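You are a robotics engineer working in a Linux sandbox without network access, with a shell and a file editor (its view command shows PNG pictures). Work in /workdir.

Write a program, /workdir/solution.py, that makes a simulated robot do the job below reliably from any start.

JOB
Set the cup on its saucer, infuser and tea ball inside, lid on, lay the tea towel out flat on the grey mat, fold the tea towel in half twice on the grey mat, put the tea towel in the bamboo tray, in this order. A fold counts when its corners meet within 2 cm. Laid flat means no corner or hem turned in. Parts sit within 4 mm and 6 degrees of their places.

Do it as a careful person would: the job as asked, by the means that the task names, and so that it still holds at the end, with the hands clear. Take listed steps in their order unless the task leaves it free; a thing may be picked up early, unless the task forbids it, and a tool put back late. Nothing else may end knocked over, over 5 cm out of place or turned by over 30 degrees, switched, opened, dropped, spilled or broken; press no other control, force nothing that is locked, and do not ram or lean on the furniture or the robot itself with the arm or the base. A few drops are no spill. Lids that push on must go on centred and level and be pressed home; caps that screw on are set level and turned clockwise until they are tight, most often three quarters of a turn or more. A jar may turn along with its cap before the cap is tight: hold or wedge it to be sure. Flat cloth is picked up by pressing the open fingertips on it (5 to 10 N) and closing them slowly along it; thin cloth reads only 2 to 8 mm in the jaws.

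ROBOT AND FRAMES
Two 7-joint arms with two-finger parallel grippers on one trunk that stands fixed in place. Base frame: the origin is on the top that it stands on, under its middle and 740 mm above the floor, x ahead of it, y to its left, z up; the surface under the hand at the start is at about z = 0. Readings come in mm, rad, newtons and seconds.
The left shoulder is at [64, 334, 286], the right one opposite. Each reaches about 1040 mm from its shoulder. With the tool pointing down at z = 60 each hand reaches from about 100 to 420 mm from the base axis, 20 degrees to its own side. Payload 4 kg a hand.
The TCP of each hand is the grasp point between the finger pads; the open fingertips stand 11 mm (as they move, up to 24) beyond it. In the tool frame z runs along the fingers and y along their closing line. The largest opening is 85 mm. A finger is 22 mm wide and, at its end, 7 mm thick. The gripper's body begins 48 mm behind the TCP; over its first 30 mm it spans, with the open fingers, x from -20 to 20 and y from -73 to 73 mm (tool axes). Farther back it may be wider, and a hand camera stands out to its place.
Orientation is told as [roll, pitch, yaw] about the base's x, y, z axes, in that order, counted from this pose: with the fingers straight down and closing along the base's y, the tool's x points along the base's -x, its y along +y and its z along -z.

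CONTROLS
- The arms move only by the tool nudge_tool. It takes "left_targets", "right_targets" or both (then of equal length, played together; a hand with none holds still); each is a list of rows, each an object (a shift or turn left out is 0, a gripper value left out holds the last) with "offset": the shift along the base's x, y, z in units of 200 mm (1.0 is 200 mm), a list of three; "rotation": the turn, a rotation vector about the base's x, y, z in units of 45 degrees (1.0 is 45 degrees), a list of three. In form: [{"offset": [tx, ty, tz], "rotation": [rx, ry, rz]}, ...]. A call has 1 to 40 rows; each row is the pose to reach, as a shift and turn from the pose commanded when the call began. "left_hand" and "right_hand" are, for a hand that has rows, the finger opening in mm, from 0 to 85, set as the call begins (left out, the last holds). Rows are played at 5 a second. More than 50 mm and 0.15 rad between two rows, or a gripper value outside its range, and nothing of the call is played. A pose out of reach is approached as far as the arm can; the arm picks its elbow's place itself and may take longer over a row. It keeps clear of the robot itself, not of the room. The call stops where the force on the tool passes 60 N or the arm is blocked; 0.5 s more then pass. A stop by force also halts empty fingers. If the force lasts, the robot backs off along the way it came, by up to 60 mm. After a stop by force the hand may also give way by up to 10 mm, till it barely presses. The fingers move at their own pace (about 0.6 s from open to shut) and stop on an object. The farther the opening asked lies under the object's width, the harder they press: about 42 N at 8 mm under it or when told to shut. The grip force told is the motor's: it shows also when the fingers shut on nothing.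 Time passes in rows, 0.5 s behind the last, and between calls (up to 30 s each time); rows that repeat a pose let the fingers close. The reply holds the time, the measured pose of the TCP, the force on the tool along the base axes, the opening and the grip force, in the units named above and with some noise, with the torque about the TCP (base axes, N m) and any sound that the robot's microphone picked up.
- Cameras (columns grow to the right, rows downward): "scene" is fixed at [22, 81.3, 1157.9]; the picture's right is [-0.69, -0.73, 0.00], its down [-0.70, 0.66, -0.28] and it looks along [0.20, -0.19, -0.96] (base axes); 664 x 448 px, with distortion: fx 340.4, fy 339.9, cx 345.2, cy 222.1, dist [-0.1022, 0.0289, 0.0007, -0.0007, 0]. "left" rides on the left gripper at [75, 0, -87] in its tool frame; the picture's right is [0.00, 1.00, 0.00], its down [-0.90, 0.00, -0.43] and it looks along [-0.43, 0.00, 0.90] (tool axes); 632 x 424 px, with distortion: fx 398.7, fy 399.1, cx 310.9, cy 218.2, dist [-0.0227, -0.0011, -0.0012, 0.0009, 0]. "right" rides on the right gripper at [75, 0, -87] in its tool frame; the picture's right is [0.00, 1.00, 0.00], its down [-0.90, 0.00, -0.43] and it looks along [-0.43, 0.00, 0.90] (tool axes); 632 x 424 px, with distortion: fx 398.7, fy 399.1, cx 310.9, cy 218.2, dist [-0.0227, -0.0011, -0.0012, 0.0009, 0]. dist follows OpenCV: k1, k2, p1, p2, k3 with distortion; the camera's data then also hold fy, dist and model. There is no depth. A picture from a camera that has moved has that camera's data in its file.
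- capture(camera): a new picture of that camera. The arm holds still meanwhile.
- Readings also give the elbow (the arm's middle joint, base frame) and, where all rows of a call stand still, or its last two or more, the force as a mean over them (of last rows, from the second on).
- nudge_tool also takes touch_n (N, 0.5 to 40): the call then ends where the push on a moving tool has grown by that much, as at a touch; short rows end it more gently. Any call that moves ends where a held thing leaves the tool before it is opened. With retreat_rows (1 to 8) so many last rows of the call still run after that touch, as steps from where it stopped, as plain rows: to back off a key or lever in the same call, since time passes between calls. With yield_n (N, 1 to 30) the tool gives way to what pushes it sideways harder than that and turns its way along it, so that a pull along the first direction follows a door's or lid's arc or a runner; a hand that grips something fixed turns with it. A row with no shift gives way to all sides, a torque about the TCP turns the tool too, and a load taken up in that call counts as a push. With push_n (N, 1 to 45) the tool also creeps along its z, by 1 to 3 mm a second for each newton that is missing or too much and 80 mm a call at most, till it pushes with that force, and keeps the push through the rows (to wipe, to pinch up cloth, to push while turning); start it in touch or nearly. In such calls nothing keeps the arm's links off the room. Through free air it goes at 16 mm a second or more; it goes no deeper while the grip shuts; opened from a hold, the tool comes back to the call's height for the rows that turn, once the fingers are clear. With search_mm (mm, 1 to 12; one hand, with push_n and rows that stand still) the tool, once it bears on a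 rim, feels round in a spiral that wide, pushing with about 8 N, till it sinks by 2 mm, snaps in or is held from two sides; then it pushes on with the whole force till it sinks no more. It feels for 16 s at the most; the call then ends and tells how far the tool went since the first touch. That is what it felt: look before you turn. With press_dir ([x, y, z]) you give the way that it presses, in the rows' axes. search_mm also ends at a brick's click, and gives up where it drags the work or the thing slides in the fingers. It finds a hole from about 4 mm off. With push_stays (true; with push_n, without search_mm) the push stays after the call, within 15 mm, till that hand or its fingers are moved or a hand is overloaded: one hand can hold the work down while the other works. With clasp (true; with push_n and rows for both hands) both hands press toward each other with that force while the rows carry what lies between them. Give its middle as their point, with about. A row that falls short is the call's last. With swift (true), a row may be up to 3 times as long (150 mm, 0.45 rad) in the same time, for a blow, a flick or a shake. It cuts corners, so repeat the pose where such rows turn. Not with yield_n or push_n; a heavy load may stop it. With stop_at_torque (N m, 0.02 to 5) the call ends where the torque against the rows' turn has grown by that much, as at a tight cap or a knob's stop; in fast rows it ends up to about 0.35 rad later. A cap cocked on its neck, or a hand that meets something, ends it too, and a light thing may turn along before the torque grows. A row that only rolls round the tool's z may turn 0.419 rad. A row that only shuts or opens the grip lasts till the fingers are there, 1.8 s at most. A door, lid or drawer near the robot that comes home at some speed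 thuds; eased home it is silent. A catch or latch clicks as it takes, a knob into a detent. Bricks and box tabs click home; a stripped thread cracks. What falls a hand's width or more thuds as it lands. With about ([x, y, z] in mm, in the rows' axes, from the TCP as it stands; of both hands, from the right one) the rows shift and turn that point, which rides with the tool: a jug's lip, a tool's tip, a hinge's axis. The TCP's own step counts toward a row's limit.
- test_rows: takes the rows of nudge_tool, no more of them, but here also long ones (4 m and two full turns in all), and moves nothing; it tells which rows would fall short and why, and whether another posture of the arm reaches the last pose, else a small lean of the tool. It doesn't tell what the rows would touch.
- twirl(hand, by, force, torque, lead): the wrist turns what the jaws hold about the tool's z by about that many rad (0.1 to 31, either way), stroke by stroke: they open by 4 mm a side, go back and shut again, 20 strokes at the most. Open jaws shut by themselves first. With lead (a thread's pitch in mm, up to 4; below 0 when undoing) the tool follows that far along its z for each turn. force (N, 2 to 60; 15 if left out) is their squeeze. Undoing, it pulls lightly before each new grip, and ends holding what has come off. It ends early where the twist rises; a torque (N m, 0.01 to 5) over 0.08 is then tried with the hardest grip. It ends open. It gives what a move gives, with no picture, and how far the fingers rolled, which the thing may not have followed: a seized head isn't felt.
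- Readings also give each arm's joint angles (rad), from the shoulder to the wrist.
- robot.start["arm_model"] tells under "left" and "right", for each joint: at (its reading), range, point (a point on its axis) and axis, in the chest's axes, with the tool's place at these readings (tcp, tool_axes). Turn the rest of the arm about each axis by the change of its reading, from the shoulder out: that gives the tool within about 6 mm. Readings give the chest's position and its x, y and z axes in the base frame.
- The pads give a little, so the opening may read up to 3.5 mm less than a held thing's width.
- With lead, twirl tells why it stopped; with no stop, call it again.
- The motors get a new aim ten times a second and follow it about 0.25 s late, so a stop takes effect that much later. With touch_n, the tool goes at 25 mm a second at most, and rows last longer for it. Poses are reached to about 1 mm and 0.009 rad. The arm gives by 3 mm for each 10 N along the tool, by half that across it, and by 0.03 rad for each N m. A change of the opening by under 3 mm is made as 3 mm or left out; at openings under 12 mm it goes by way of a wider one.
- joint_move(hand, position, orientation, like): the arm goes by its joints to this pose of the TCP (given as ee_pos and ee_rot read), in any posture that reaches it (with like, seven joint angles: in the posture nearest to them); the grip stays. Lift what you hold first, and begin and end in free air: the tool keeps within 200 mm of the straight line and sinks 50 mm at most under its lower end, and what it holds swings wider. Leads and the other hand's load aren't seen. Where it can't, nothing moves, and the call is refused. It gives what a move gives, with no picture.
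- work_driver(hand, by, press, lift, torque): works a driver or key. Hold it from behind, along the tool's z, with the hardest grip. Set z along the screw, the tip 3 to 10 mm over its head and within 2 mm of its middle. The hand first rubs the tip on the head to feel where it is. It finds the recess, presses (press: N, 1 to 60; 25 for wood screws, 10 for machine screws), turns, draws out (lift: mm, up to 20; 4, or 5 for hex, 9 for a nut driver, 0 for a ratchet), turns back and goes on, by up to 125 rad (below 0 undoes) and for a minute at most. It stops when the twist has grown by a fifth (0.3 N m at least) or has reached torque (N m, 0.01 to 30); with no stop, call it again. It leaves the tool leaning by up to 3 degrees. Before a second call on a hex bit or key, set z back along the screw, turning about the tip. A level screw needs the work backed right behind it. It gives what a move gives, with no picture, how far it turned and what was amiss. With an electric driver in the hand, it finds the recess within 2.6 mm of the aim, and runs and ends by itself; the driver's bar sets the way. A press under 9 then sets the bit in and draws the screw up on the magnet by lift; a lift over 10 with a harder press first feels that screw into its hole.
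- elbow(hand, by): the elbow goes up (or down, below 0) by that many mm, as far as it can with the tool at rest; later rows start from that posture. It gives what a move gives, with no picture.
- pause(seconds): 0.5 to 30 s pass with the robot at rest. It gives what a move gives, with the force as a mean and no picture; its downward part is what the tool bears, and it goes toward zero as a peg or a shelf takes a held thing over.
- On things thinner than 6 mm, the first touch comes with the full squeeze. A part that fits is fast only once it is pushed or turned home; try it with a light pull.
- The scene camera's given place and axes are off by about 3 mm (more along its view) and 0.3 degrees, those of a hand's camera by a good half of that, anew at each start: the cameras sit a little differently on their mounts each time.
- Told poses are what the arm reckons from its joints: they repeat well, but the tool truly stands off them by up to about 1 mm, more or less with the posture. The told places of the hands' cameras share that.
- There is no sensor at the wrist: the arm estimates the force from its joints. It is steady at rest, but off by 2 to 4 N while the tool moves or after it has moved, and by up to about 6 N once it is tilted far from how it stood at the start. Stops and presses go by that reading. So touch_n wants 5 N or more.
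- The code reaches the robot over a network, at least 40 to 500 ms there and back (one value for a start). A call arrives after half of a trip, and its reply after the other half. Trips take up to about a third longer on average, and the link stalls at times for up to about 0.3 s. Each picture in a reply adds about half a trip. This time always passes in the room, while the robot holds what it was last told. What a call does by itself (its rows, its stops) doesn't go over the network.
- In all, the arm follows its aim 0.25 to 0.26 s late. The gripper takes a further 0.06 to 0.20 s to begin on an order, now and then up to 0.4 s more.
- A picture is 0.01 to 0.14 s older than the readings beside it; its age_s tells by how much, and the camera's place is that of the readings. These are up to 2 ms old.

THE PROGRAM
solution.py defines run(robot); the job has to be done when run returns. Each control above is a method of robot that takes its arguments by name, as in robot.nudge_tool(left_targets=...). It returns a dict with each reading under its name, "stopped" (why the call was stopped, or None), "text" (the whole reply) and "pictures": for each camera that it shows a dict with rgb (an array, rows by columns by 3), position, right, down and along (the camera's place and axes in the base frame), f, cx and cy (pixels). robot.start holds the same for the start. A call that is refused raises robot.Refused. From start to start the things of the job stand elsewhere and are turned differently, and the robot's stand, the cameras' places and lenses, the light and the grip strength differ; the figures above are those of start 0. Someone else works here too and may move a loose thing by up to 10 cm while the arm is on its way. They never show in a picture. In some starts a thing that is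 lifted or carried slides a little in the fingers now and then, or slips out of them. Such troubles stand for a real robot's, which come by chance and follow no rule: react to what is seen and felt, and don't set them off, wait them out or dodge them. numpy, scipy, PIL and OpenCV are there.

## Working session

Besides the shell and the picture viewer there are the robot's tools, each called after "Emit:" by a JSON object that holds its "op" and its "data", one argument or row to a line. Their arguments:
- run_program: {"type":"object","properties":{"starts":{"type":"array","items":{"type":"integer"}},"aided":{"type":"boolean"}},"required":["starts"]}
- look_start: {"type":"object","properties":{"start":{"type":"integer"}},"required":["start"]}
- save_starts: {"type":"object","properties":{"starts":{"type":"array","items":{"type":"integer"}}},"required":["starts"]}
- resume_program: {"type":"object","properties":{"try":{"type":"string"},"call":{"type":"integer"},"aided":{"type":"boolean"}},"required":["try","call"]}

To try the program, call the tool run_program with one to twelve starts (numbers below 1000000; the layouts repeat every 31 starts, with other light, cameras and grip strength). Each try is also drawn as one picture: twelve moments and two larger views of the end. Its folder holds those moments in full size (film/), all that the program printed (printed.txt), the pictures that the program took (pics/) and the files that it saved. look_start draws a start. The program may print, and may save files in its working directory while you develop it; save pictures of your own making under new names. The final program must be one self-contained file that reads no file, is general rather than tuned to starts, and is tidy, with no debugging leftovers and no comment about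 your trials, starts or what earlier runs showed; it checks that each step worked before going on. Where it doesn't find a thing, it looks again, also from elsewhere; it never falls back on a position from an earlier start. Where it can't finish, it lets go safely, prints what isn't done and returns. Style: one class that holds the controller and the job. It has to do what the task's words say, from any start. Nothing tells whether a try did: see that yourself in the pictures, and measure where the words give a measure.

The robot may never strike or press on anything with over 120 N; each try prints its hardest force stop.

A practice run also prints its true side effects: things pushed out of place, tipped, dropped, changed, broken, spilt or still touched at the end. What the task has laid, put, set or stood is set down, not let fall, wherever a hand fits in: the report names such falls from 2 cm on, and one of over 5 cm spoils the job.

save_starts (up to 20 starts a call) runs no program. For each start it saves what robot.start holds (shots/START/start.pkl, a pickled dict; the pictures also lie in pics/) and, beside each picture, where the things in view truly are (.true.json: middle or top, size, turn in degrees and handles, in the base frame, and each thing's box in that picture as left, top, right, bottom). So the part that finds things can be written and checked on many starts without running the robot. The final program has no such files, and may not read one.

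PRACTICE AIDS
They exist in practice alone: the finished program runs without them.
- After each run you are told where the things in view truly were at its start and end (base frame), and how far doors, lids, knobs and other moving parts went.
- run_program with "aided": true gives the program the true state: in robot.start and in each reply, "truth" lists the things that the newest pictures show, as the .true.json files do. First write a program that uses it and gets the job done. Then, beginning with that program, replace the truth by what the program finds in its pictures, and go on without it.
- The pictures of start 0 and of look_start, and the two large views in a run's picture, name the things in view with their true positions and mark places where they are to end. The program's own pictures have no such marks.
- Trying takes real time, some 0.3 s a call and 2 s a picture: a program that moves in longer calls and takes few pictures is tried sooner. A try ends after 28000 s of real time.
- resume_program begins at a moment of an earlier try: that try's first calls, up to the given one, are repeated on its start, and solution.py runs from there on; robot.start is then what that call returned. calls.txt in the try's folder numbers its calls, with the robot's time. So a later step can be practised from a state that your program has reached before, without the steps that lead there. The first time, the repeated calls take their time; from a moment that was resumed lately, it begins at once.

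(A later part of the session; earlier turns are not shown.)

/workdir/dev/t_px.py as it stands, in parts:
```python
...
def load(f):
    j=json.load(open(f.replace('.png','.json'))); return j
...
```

```bash
cd /workdir/runs; awk '/>> lay_in_tray/{f=1} f' 132_start134/log.txt | grep -v " cap " | cut -c1-200; grep -h "^site" 132*/log.txt; cd ../dev; python3 - <<'E'
import cv2,glob,numpy as np,pickle
fs=['132_start131/v10_79','132_start148/v19_129','133_start163/v01_2','132_start148/v13_80']
ims=[]
for f in fs:
    g=glob.glob('/workdir/runs/'+f.rsplit('_',1)[0]+'_*.pkl')[0]; p=pickle.load(open(g,'rb'))['picture']; im=p['rgb'][:,:,::-1].copy(); im[p['seen']<.5]=im[p['seen']<.5]//2+np.array([0,0,80],np.uint8); ims.append(cv2.resize(im,(632,424)))
cv2.imwrite('o.png',np.vstack([np.hstack(ims[:2]),np.hstack(ims[2:])]))
E
```

```text
>> lay_in_tray
#124 t=271.7  L[144.2 463.  240.6] tw180 [-0.  0.] w85.2 F[0 0 0]
#125 t=275.5  R[391.3 185.4 149.5] tw245 [ 0. -0.] w85.2 F[ 0 -1 -3] E[436. -72. 656.]
#126 t=277.8 joint_move R[391.5 185.6 149.5] tw245 [ 0. -0.] w85.2 F[ 1  1 -3] E[357. -58. 677.] [0.279, 0.384, -0.281, 1.871, 0.141, 0.913, 0.995]
#127 t=279.1  R[391.5 183.7  11.8] tw246 [-0.  0.] w85.2 F[ 1  1 -1] E[390.  35. 622.]
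#128 t=281.0  R[391.3 185.1  -9.4] tw246 [-0.  0.] w85.2 F[ 0 -1  1] E[393.  52. 609.] stopped in row 7 (right hand): the force on the tool changed by as much as was asked; the 
#129 t=281.9  R[391.6 185.4  -9.9] tw246 [-0.  0.] w85.5 F[-1 -2  8] E[393.  52. 609.]
#130 t=285.1  R[378.6 269.3 -10.7] tw145 [-0.  1.] w86.1 F[ 1 -4 11] E[294. 109. 580.]
#131 t=286.1  L[145.  462.6 240.3] tw180 [-0.  0.] w85.2 F[0 0 0] R[376.6 268.4  80.9] tw144 [-0. -0.] w85.2 F[ 0  0 -2] E[284.  56. 627.] stopped in row 3 (right hand): the held thing left the tool; 
#132 t=288.1  L[144.9 462.5 240.4] tw180 [-0.  0.] w85.2 F[0 0 0] R[376.9 289.8 300.1] tw192 [-12.   0.] w85.2 F[ 0 -2 -1] E[298. -77. 690.]
   seen 13 whole True area 0.237 [([448, 357], 0.62), ([303, 353], 0.39)]
   fold size [148.3 180.6] fill 0.955 at [377.4 266.4   0. ] az -43.6
   TRUE push_to_edge spread 23 [[-7, -2, 5, 3], [-1, -3, 1, 4], [-12, 2, 4, 8]] 0.26 24.0
#134 t=291.1  L[144.7 463.7 240. ] tw180 [ 0. -0.] w85.2 F[-1  1  2] R[674.4 229.6 349.7] tw223 [-12.   0.] w85.2 F[ 1  1 -1] E[426. -30. 645.]
#136 t=294.4  L[144.7 463.7 240. ] tw180 [ 0. -0.] w52.5 F[-1  1  2] R[724.3 -32.8 299.5] tw180 [-0. -0.] w51.9 F[ 1 -2 -1] E[415. -78. 667.]
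#137 t=300.5 joint_move L[377.  298.2 170. ] tw268 [-0. 55.] w52.5 F[1 2 0] [0.59, 0.489, -0.148, 2.33, 0.021, -0.632, -1.492]
#138 t=304.7  L[320.2 348.5   2.4] tw172 [-0. 58.] w52.5 F[-1  3  0]
#139 t=307.0  L[320.6 326.5   2.6] tw174 [-0. 58.] w52.5 F[-2  4  0] stopped in row 9 (left hand): the force on the tool changed by as much as was asked; the c
#140 t=308.4  L[319.8 330.7  21.6] tw174 [ 0. 58.] w52.5 F[-2  2  1]
#141 t=310.0  L[319.5 340.3   7.5] tw172 [ 0. 58.] w3.9 F[-2  1  4]
   PROBE clamped 14 142 l3.9 [320. 340.   7.] [[436, 363, -7], [442, 361, 2], [450, 356, 4], [447, 354, 8]]
>> pinch
#143 t=313.6  R[317.2 182.4 151.8] tw186 [-8.  0.] w37.2 F[ 1  0 -2] E[291. -94. 695.]
#144 t=315.6  R[314.6 183.6  13.3] tw186 [-8. -0.] w37.2 F[ 0  1 -1] E[308.  34. 640.]
#145 t=317.1  R[314.7 184.2   1.1] tw186 [-8. -0.] w37.2 F[ 2 -2 -1] E[310.  46. 632.] stopped in row 5 (right hand): the force on the tool changed by as much as was asked; the 
#146 t=319.0  R[315.2 185.2   2.3] tw186 [-8.  0.] w2.7 F[ 1 -2  8] E[310.  45. 633.]
   PROBE pinched 147 l3.9 [320. 340.   8.] r2.7 [315. 185.   2.] [[437, 358, -4], [443, 354, 4], [454, 341, 4], [452, 337, 7]]
#148 t=326.9  L[613. 358. 140.] tw264 [ 0. 62.] w3.9 F[0 2 0] R[767.5 353.1 125. ] tw312 [6. 6.] w2.7 F[ 0  0 -1] E[538.  73. 482.]
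   PROBE over 149 l3.9 [613. 358. 140.] r2.7 [768. 353. 125.] [[571, 353, 48], [573, 376, 45], [588, 380, 29], [588, 388, 42]]
#150 t=330.6  L[612.6 121.5  20.9] tw281 [-0. 42.] w3.9 F[ 0  3 -1] R[767.2 127.3  12.8] tw327 [ 0. 25.] w2.7 F[ 1  0 -2] E[ 618. -187.  530.]
   PROBE over 151 l3.9 [613. 122.  21.] r2.7 [767. 127.  13.] [[580, 235, 5], [586, 243, 16], [605, 259, 9], [604, 252, 12]]
#152 t=331.7  R[767.4 127.3  13. ] tw327 [ 0. 25.] w21.6 F[ 1  0 -1] E[ 618. -187.  530.]
#153 t=332.7  R[767.4 102.   67.2] tw329 [ 0. 25.] w21.6 F[ 1  0 -2] E[ 591. -212.  564.]
#154 t=333.9  L[612.6 121.5  20.9] tw281 [-0. 42.] w15.9 F[ 1  4 -1]
#155 t=336.6  L[602.5 122.2 181.2] tw281 [-0. 30.] w15.9 F[2 2 1]
#156 t=342.7 joint_move L[145.  462.9 239.8] tw180 [0. 0.] w15.9 F[1 1 1] [0.274, 0.23, 0.003, 1.74, -0.002, 1.176, 0.003]
#157 t=343.6  L[145.  462.8 239.8] tw180 [0. 0.] w15.9 F[1 1 1] R[767.1 102.6 160.1] tw329 [-0. 25.] w21.6 F[ 1  0 -1] E[ 552. -218.  603.]
#158 t=346.8  L[145.1 464.  240. ] tw180 [-0. -0.] w85.2 F[0 1 2] R[682.2 209.9 241. ] tw225 [-12.  -0.] w85.2 F[ 1  1 -2] E[457. -65. 644.]
   seen 14 whole True area 0.240 [([592, 106], 0.45)]
   fold size [191.  150.5] fill 0.900 at [677.1 182.6   0. ] az -44.6
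   TRUE lay_in_tray spread 34 [[-14, -9, 12, 11], [11, 5, -12, -5], [5, 13, 10, 12]] 0.28 23.0
DONE 346.8
real 1414
site [393.9 128.8   0. ] az -45.0 mat [365.9  54.8   0. ] tray [685.9 201.5   0. ] 43.5
site [397.5 132.3   0. ] az -45.0 mat [369.5  58.3   0. ] tray [685.9 194.5   0. ] 43.0
site [363.7 130.6   0. ] az -45.0 mat [367.7  56.6   0. ] tray [655.8 196.2   0. ] 48.0
site [377.  128.8   0. ] az -45.0 mat [373.   54.8   0. ] tray [675.3 198.    0. ] 46.0
site [383.  130.7   0. ] az -44.5 mat [367.7  56.6   0. ] tray [675.3 190.9   0. ] 45.0
site [336.  181.8   0. ] az -45.0 mat [320.  107.8   0. ] tray [620.5 256.3   0. ] 43.0
site [355.5 135.9   0. ] az -45.0 mat [323.5  61.9   0. ] tray [631.1 192.7   0. ] 45.0
site [415.2 130.6   0. ] az -45.0 mat [371.2  56.6   0. ] tray [726.6 203.3   0. ] 45.0
site [381.5 128.8   0. ] az -45.0 mat [369.5  54.8   0. ] tray [664.7 208.6   0. ] 46.0
site [387.7 130.6   0. ] az -45.0 mat [367.7  56.6   0. ] tray [685.9 201.5   0. ] 46.0
site [359.2 130.6   0. ] az -45.0 mat [371.2  56.6   0. ] tray [647. 198.   0.] 41.0
site [397.  132.3   0. ] az -45.0 mat [373.   58.3   0. ] tray [705.3 203.3   0. ] 46.0
```

View /workdir/dev/o.png

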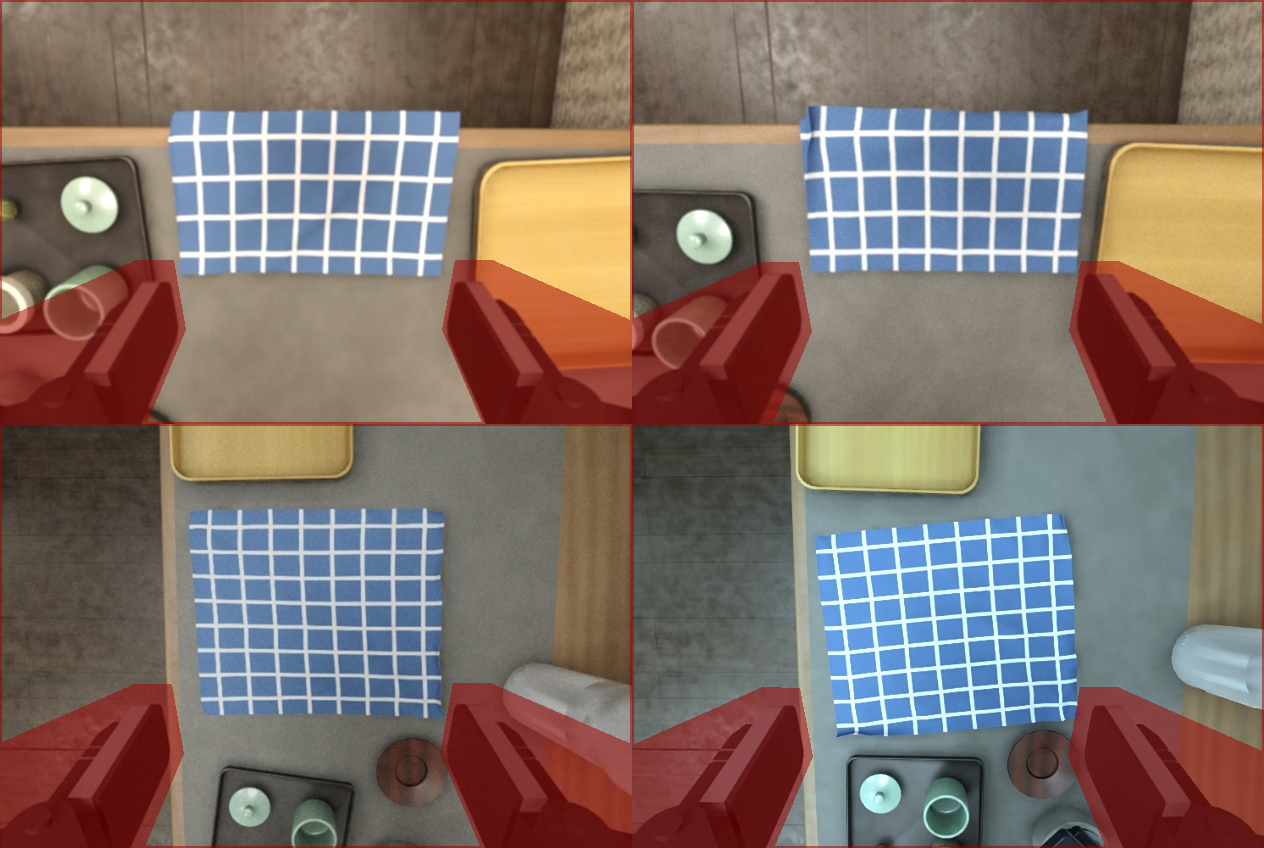

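```bash
cd /workdir/runs; for s in 125 129 134 136 155 157 163; do echo == $s; grep -E "PROBE" 132_start$s/log.txt | cut -c10-200 | sed 's/\. */ /g; s/, /,/g'; done
```

```text
== 125
clamped 18 91 l2 5 [398 341 8 ] [[241,359,6],[234,353,0],[522,352,-4],[530,353,-6]]
pinched 96 l2 5 [398 341 8 ] r3 1 [384 198 3 ] [[240,346,8],[234,343,1],[523,349,-1],[530,349,-2]]
over 98 l2 5 [353 380 112 ] r3 1 [495 364 98 ] [[325,354,-16],[331,369,-31],[317,402,15],[315,401,19]]
over 100 l2 5 [353 135 12 ] r3 1 [495 131 9 ] [[318,233,1],[327,253,6],[312,228,1],[310,233,1]]
clamped 9 127 l3 7 [320 340 8 ] [[443,351,1],[461,341,6],[442,357,-1],[444,358,0]]
pinched 132 l3 7 [320 340 8 ] r3 1 [322 183 3 ] [[444,349,1],[461,338,6],[443,354,0],[445,355,0]]
over 134 l3 7 [619 362 140 ] r2 8 [775 362 127 ] [[595,367,40],[596,380,25],[588,379,43],[585,382,48]]
over 136 l3 7 [614 127 21 ] r2 8 [771 136 12 ] [[593,247,5],[602,264,10],[587,249,5],[585,249,6]]
== 129
clamped 23 75 l2 4 [393 346 8 ] [[235,357,14],[239,354,-12],[528,359,-4],[518,359,17]]
pinched 80 l2 4 [393 346 8 ] r3 5 [381 199 3 ] [[236,345,18],[238,351,-1],[530,346,3],[520,345,20]]
over 82 l2 4 [354 380 112 ] r3 5 [500 367 98 ] [[330,349,-16],[336,377,-18],[320,391,0],[329,424,7]]
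over 84 l2 4 [354 135 12 ] r3 5 [501 133 8 ] [[318,233,1],[324,240,4],[323,247,7],[330,239,22]]
clamped 13 111 l4 0 [323 340 9 ] [[434,359,-9],[443,357,4],[450,356,6],[444,351,22]]
pinched 116 l4 0 [323 339 9 ] r3 5 [317 187 3 ] [[437,354,0],[445,346,4],[453,341,8],[445,335,23]]
over 118 l4 0 [622 355 139 ] r3 3 [773 342 127 ] [[593,375,40],[602,395,40],[599,398,43],[605,414,55]]
over 120 l4 0 [614 119 22 ] r3 3 [766 117 12 ] [[588,229,5],[593,234,10],[600,233,15],[603,224,29]]
== 134
clamped 18 106 l2 4 [384 340 7 ] [[229,359,10],[233,354,-11],[520,357,-7],[516,359,1]]
pinched 111 l2 4 [384 340 8 ] r4 8 [377 196 3 ] [[228,344,14],[231,347,1],[523,349,3],[518,349,4]]
over 113 l2 4 [335 381 112 ] r4 5 [479 372 97 ] [[303,358,-12],[309,387,-14],[301,383,4],[303,411,14]]
over 115 l2 4 [335 135 12 ] r4 5 [480 139 8 ] [[293,233,1],[297,239,3],[300,245,6],[303,240,9]]
clamped 14 142 l3 9 [320 340 7 ] [[436,363,-7],[442,361,2],[450,356,4],[447,354,8]]
pinched 147 l3 9 [320 340 8 ] r2 7 [315 185 2 ] [[437,358,-4],[443,354,4],[454,341,4],[452,337,7]]
over 149 l3 9 [613 358 140 ] r2 7 [768 353 125 ] [[571,353,48],[573,376,45],[588,380,29],[588,388,42]]
over 151 l3 9 [613 122 21 ] r2 7 [767 127 13 ] [[580,235,5],[586,243,16],[605,259,9],[604,252,12]]
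== 136
clamped 19 186 l2 5 [393 342 8 ] [[261,357,20],[240,354,-8],[523,351,-14],[527,364,6]]
pinched 191 l2 5 [394 342 8 ] r3 2 [384 197 3 ] [[259,345,21],[236,345,1],[526,348,0],[530,349,11]]
over 193 l2 5 [338 381 112 ] r3 2 [483 369 98 ] [[313,346,-2],[315,379,-24],[311,378,2],[298,402,2]]
over 195 l2 5 [341 136 13 ] r3 5 [486 136 8 ] [[305,237,1],[313,253,13],[301,242,2],[303,247,15]]
clamped 7 222 l4 0 [320 341 8 ] [[439,356,-2],[456,347,12],[445,359,2],[452,357,14]]
pinched 227 l4 0 [320 341 9 ] r3 2 [318 183 3 ] [[440,351,0],[456,342,12],[447,354,3],[453,351,15]]
over 229 l4 0 [604 347 139 ] r2 8 [762 344 127 ] [[575,350,44],[576,373,33],[572,360,44],[566,385,46]]
over 231 l4 0 [605 111 21 ] r2 8 [762 118 12 ] [[581,226,5],[583,241,15],[576,232,8],[576,235,21]]
== 155
clamped 19 132 l2 4 [392 343 7 ] [[247,359,11],[234,351,-13],[523,352,-13],[525,358,-10]]
pinched 137 l2 4 [392 343 7 ] r3 7 [380 202 3 ] [[247,344,17],[233,351,0],[525,350,-1],[528,349,1]]
over 139 l2 4 [374 382 113 ] r3 7 [515 367 97 ] [[358,346,-10],[368,390,-32],[344,387,-2],[340,388,2]]
over 141 l2 4 [374 136 12 ] r3 7 [517 134 8 ] [[341,236,1],[347,255,7],[337,243,2],[337,245,4]]
clamped 15 168 l4 1 [324 342 8 ] [[442,356,-9],[464,352,6],[455,361,-1],[455,361,2]]
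pinched 173 l4 1 [324 342 8 ] r7 5 [322 193 4 ] [[445,354,-2],[465,343,8],[457,354,4],[457,351,7]]
over 175 l4 1 [660 363 140 ] r2 7 [809 361 126 ] [[627,371,44],[629,393,25],[624,395,40],[627,404,44]]
over 177 l4 1 [659 127 21 ] r2 7 [809 136 13 ] [[631,244,5],[636,261,10],[630,254,7],[637,252,12]]
== 157
clamped 18 99 l2 3 [390 341 8 ] [[238,359,-7],[242,352,-13],[531,357,-1],[523,357,-6]]
pinched 104 l2 3 [390 341 8 ] r3 2 [383 197 3 ] [[234,347,0],[240,349,0],[532,346,5],[525,349,2]]
over 106 l2 3 [339 381 111 ] r3 2 [483 372 99 ] [[308,371,-11],[323,381,-18],[306,385,-5],[311,407,1]]
over 108 l2 3 [340 136 13 ] r3 6 [483 140 9 ] [[298,233,6],[334,237,15],[318,262,2],[318,260,13]]
clamped 19 135 l4 0 [319 341 9 ] [[432,361,5],[434,325,14],[463,340,2],[459,339,11]]
pinched 140 l4 0 [319 341 9 ] r3 2 [323 189 3 ] [[433,360,5],[436,325,15],[464,337,3],[460,334,11]]
over 142 l3 6 [593 366 139 ] r3 2 [744 371 127 ] [[556,373,42],[574,392,38],[564,390,26],[569,395,37]]
over 144 l3 6 [596 130 22 ] r3 2 [748 147 12 ] [[559,240,9],[582,250,19],[574,270,17],[580,264,23]]
== 163
clamped 19 81 l2 4 [399 342 9 ] [[243,357,-2],[229,356,-5],[508,342,1],[528,358,-1]]
pinched 86 l2 4 [399 342 9 ] r3 2 [382 195 3 ] [[241,346,2],[228,346,1],[506,335,1],[530,347,1]]
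over 88 l2 4 [344 382 112 ] r3 2 [492 364 98 ] [[322,359,-17],[327,380,-34],[326,390,24],[303,406,20]]
over 90 l2 4 [344 136 12 ] r3 2 [490 130 9 ] [[316,235,3],[320,256,3],[321,214,2],[305,231,5]]
clamped 7 117 l3 5 [315 341 8 ] [[437,352,3],[458,346,3],[415,349,2],[437,362,3]]
pinched 122 l3 5 [315 341 8 ] r2 7 [321 186 3 ] [[438,348,3],[459,342,3],[416,344,3],[438,355,5]]
over 124 l3 5 [615 362 140 ] r2 4 [771 369 127 ] [[588,382,39],[588,386,24],[616,381,36],[588,395,46]]
over 126 l3 5 [619 127 21 ] r2 4 [774 145 12 ] [[592,244,8],[593,263,9],[620,248,8],[596,244,10]]
```

```bash
cd /workdir/runs; for d in 132_start*; do grep -E "TRUE|fold size" $d/log.txt | paste - - | sed "s/^/${d#*start} /; s/ at \[[^]]*\]//; s/  */ /g" ; done | sort -k10,10 -s | grep -v push_to | awk '{print}' | sort -t' ' -k11,11 | cut -c1-170
```

```text
157 fold size [303.3 180. ] fill 0.963 az -45.3	 TRUE fold_once spread 9 [[-4, -9], [1, 3], [0, -3]] 0.51 11.0
164 fold size [300.7 180. ] fill 0.967 az -45.3	 TRUE fold_once spread 13 [[-4, -13], [1, 1], [5, 1]] 0.5 12.0
125 fold size [185.5 155.9] fill 0.932 az -38.6	 TRUE fold_again spread 28 [[0, 12, -6, -6], [4, -14, 7, 4], [1, 6, 1, 2]] 0.27 29.0
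129 fold size [180.3 149.1] fill 0.952 az -39.0	 TRUE fold_again spread 25 [[-6, 0, 1, 6], [6, -1, -6, 1], [1, 4, 7, 22]] 0.26 25.0
134 fold size [181. 147.1] fill 0.947 az -38.4	 TRUE fold_again spread 15 [[-6, -1, 2, 5], [5, 0, -5, -1], [1, 3, 6, 9]] 0.26 30.0
136 fold size [180.1 151.5] fill 0.947 az -44.6	 TRUE fold_again spread 21 [[-1, 8, -4, -3], [8, -7, 2, -3], [1, 13, 2, 15]] 0.25 21.0
155 fold size [180.3 154.9] fill 0.955 az -45.0	 TRUE fold_again spread 21 [[-1, 7, -3, -3], [8, -10, 1, 1], [1, 7, 2, 5]] 0.27 19.0
157 fold size [188.8 157.9] fill 0.908 az -38.4	 TRUE fold_again spread 38 [[-21, 16, 2, 3], [13, 13, -14, -12], [6, 15, 3, 14]] 0.27 25.0
163 fold size [187.6 155.3] fill 0.929 az -41.4	 TRUE fold_again spread 43 [[1, 6, 4, -10], [-2, -22, 21, 3], [3, 3, 2, 5]] 0.27 33.0
125 fold size [302. 182.7] fill 0.921 az -45.3	 TRUE fold_once spread 11 [[6, 8], [5, 1], [7, -1]] 0.5 26.0
129 fold size [298.3 178.9] fill 0.970 az -45.0	 TRUE fold_once spread 20 [[-2, -12], [-2, -1], [15, 16]] 0.5 21.0
131 fold size [301.9 179.6] fill 0.957 az -45.0	 TRUE fold_once spread 6 [[3, 6], [3, 1], [1, 1]] 0.51 10.0
134 fold size [298.5 178.8] fill 0.961 az -45.3	 TRUE fold_once spread 12 [[-3, -4], [-1, -1], [12, 1]] 0.51 13.0
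136 fold size [298.7 178.4] fill 0.968 az -44.3	 TRUE fold_once spread 30 [[23, 2], [0, 2], [20, 12]] 0.51 21.0
148 fold size [300.3 180.7] fill 0.972 az -45.2	 TRUE fold_once spread 25 [[14, 4], [3, 0], [21, 5]] 0.5 22.0
154 fold size [299.8 180.9] fill 0.950 az -44.7	 TRUE fold_once spread 21 [[6, 14], [3, 16], [-1, 4]] 0.51 12.0
155 fold size [301.9 180.3] fill 0.967 az -45.0	 TRUE fold_once spread 22 [[13, 3], [-8, 1], [16, 3]] 0.53 17.0
163 fold size [303.9 181.8] fill 0.949 az -44.8	 TRUE fold_once spread 25 [[13, 21], [1, 15], [1, 0]] 0.51 12.0
125 fold size [181.6 155.2] fill 0.924 az -41.0	 TRUE lay_in_tray spread 21 [[0, 10, -4, -6], [6, -11, 3, 2], [5, 10, 5, 6]] 0.27 23.0
129 fold size [180.9 146.5] fill 0.931 az -40.5	 TRUE lay_in_tray spread 28 [[-8, -2, 4, 6], [1, -4, -3, 6], [5, 10, 14, 29]] 0.27 29.0
134 fold size [191. 150.5] fill 0.900 az -44.6	 TRUE lay_in_tray spread 34 [[-14, -9, 12, 11], [11, 5, -12, -5], [5, 13, 10, 12]] 0.28 23.0
136 fold size [179.9 153.5] fill 0.930 az -38.9	 TRUE lay_in_tray spread 19 [[0, 6, -3, -3], [8, -7, 0, -1], [5, 16, 8, 21]] 0.27 22.0
155 fold size [176.1 154.1] fill 0.935 az -41.3	 TRUE lay_in_tray spread 18 [[-3, 2, -3, 4], [9, -8, -2, 1], [5, 10, 7, 12]] 0.27 21.0
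157 fold size [187. 154.3] fill 0.905 az -40.1	 TRUE lay_in_tray spread 36 [[-16, 7, 2, 7], [15, 7, -13, -9], [8, 19, 15, 23]] 0.27 28.0
163 fold size [177.8 156.5] fill 0.921 az -38.9	 TRUE lay_in_tray spread 31 [[-9, -6, 20, -4], [5, -14, 4, 5], [8, 8, 8, 10]] 0.27 24.0
```

```bash
cd /workdir/runs; grep -v " cap " 132_start170/log.txt | awk '/^#9[4-9] /{f=1} /^#127 /{f=0} f' | cut -c1-330; cat ../dev/ed.py
```

```text
#94 t=209.9  R[680.7   3.3  68.9] tw286 [0. 1.] w37.6 F[ 0 -1  1] E[490. -97. 635.]
>> second_corner right
#95 t=211.8  R[680.4   2.9 158.7] tw286 [0. 1.] w37.6 F[-1 -1  1] E[ 442. -117.  665.]
#96 t=214.0  R[471.5 196.5 320.7] tw197 [-12.   0.] w84.8 F[ 1 -1  1] E[ 294. -133.  702.]
   seen 17 whole False area 0.483 [([435, 222], 0.79)]
>> pinch
#98 t=216.8  R[438.8 201.7 150.4] tw163 [-0. -0.] w37.2 F[ 1 -1  0] E[300. -14. 667.]
#99 t=218.1  R[438.4 200.9  11.7] tw162 [0. 0.] w37.2 F[0 0 2] E[334.  71. 611.]
#100 t=219.7  R[438.5 201.4   0.6] tw163 [-0.  0.] w37.2 F[ 0 -1  3] E[337.  77. 604.] stopped in row 5 (right hand): the force on the tool changed by as much as was asked; the 
#101 t=221.1  R[438.9 201.9   1.4] tw163 [-0.  0.] w2.4 F[ 0 -2  8] E[336.  76. 605.]
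#102 t=224.3  L[273.3  87.5 256.3] tw222 [ 0. -0.] w2.4 F[ 0 -3 -1] R[476.5 234.  264.6] tw146 [-0.  0.] w2.4 F[ 0 -1  1] E[309. -22. 670.]
   FELL SHORT {'left': array([273.1, 282.3, 380. ]), 'right': array([520.9, 282.3, 380. ])} {'left': [0.93, 0.517, -0.407, 1.299, 0.202, 1.367, -0.897], 'right': [0.625, 0.414, 0.431, 1.421, -0.173, 1.344, -0.429]}
!! trouble fell short
#103 t=225.6  L[273.5  87.4 255.9] tw222 [0. 0.] w37.6 F[ 0 -1 -1]
#104 t=226.4  L[273.3  87.3 260.8] tw222 [0. 0.] w37.6 F[ 0 -2 -1]
   FELL SHORT {'left': array([273.6,  87.4, 315.9])} {'left': [0.929, 0.515, -0.407, 1.29, 0.197, 1.379, -0.894]}
#105 t=229.8  L[145.5 462.8 239.8] tw180 [-0. -0.] w37.6 F[ 0 -1 -1]
#106 t=232.1  R[486.8  72.   12.4] tw160 [0. 0.] w2.4 F[-1  0  1] E[392.   9. 638.]
#107 t=233.4  R[486.6  72.3  12.1] tw160 [0. 0.] w37.6 F[0 0 1] E[391.   9. 638.]
#108 t=234.6  R[487.3  73.4  73.1] tw160 [0. 0.] w37.6 F[ 0 -1  1] E[351. -33. 668.]
#109 t=237.1  R[724.8 -32.3 299. ] tw180 [-0. -0.] w37.6 F[0 0 0] E[416. -79. 667.]
#110 t=240.5  L[379.8 138.7 440.5] tw194 [-20.   0.] w85.2 F[ 0 -1 -2] R[725.2 -31.8 300.4] tw180 [-0. -0.] w85.2 F[0 0 1] E[416. -79. 667.]
   seen 18 whole True area 0.279 [([575, 241], 0.53), ([427, 77], 0.4), ([505, 56], 0.37)]
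>> best_hem_hold
>> drag_by_corner
>> pinch
#112 t=244.7  L[146.1 462.7 239.8] tw180 [-0.  0.] w85.2 F[0 0 0]
#113 t=249.9  R[405.4 239.3 149.9] tw296 [0. 0.] w36.8 F[ 1 -2  1] E[358. -19. 661.]
#114 t=251.3  R[406.4 238.5  12.1] tw296 [-0.  0.] w36.8 F[0 0 2] E[386.  61. 604.]
#115 t=252.9  R[407.3 239.9   2.9] tw296 [-0. -0.] w36.8 F[ 0 -2  5] E[389.  68. 598.] stopped in row 5 (right hand): the force on the tool changed by as much as was asked; the 
#116 t=254.2  R[407.5 240.    3.8] tw296 [-0. -0.] w10.3 F[-1 -2  8] E[388.  67. 599.]
#117 t=259.8  R[275.8 261.7 477.3] tw137 [-5. -4.] w3.6 F[ 0 -2  1] E[276. -64. 687.]
#118 t=263.7  R[ 662.7 -102.9    7.8] tw214 [-0. -0.] w3.6 F[ 0 -1  2] E[513. -88. 617.]
>> second_corner left
#119 t=267.2  L[352.6 109.2 433.5] tw242 [-23.   7.] w85.2 F[ 1 -1 -1]
   seen 19 whole True area 0.372 [([585, 96], 0.56), ([482, 80], 0.59)]
>> pinch
#121 t=271.6  L[393.3 -54.5 168.7] tw170 [-1.  0.] w36.8 F[0 0 0]
   FELL SHORT {'left': array([396.7, -64.7, 150. ])} {'left': [1.131, 1.038, -0.621, 0.639, 0.522, 1.532, -0.01]}
!! trouble fell short
#122 t=272.9  R[ 662.5 -103.     8.2] tw214 [ 0. -0.] w37.6 F[ 0 -1  0] E[513. -84. 617.]
#123 t=274.7  R[ 663.  -102.2   66.8] tw214 [ 0. -0.] w37.6 F[ 0 -1  1] E[ 470. -100.  648.]
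#124 t=277.4  R[724.7 -32.4 300.8] tw180 [-0.  0.] w37.6 F[-1 -1  0] E[418. -97. 670.]
#125 t=280.4  L[380.9 137.4 439. ] tw194 [-20.   0.] w85.2 F[ 1  0 -2] R[725.1 -31.6 300. ] tw180 [-0.  0.] w85.2 F[0 0 0] E[418. -96. 670.]
   seen 20 whole False area 0.354 [([585, 94], 0.47), ([480, 80], 0.61), ([374, -70], 0.38)]
>> search_towel 2.0
import re
class F:
    def __init__(f,n): f.n=n; f.s=open(n).read()
    def __enter__(f): return f
    def __exit__(f,t,*a):
        if t is None: open(f.n,'w').write(f.s)
    def rep(f,a,b):
        assert f.s.count(a)==1,(f.s.count(a),a); f.s=f.s.replace(a,b)
    def method(f,name,new):
        m=re.search(r'(    @staticmethod\n)?    def '+name+r'\(.*?(?=\n    def |\n    @|\n    # ---|\Z)',f.s,re.S); assert m,name
        f.s=f.s[:m.start()]+new.lstrip('\n')+f.s[m.end()+(0 if new else 1):]
```

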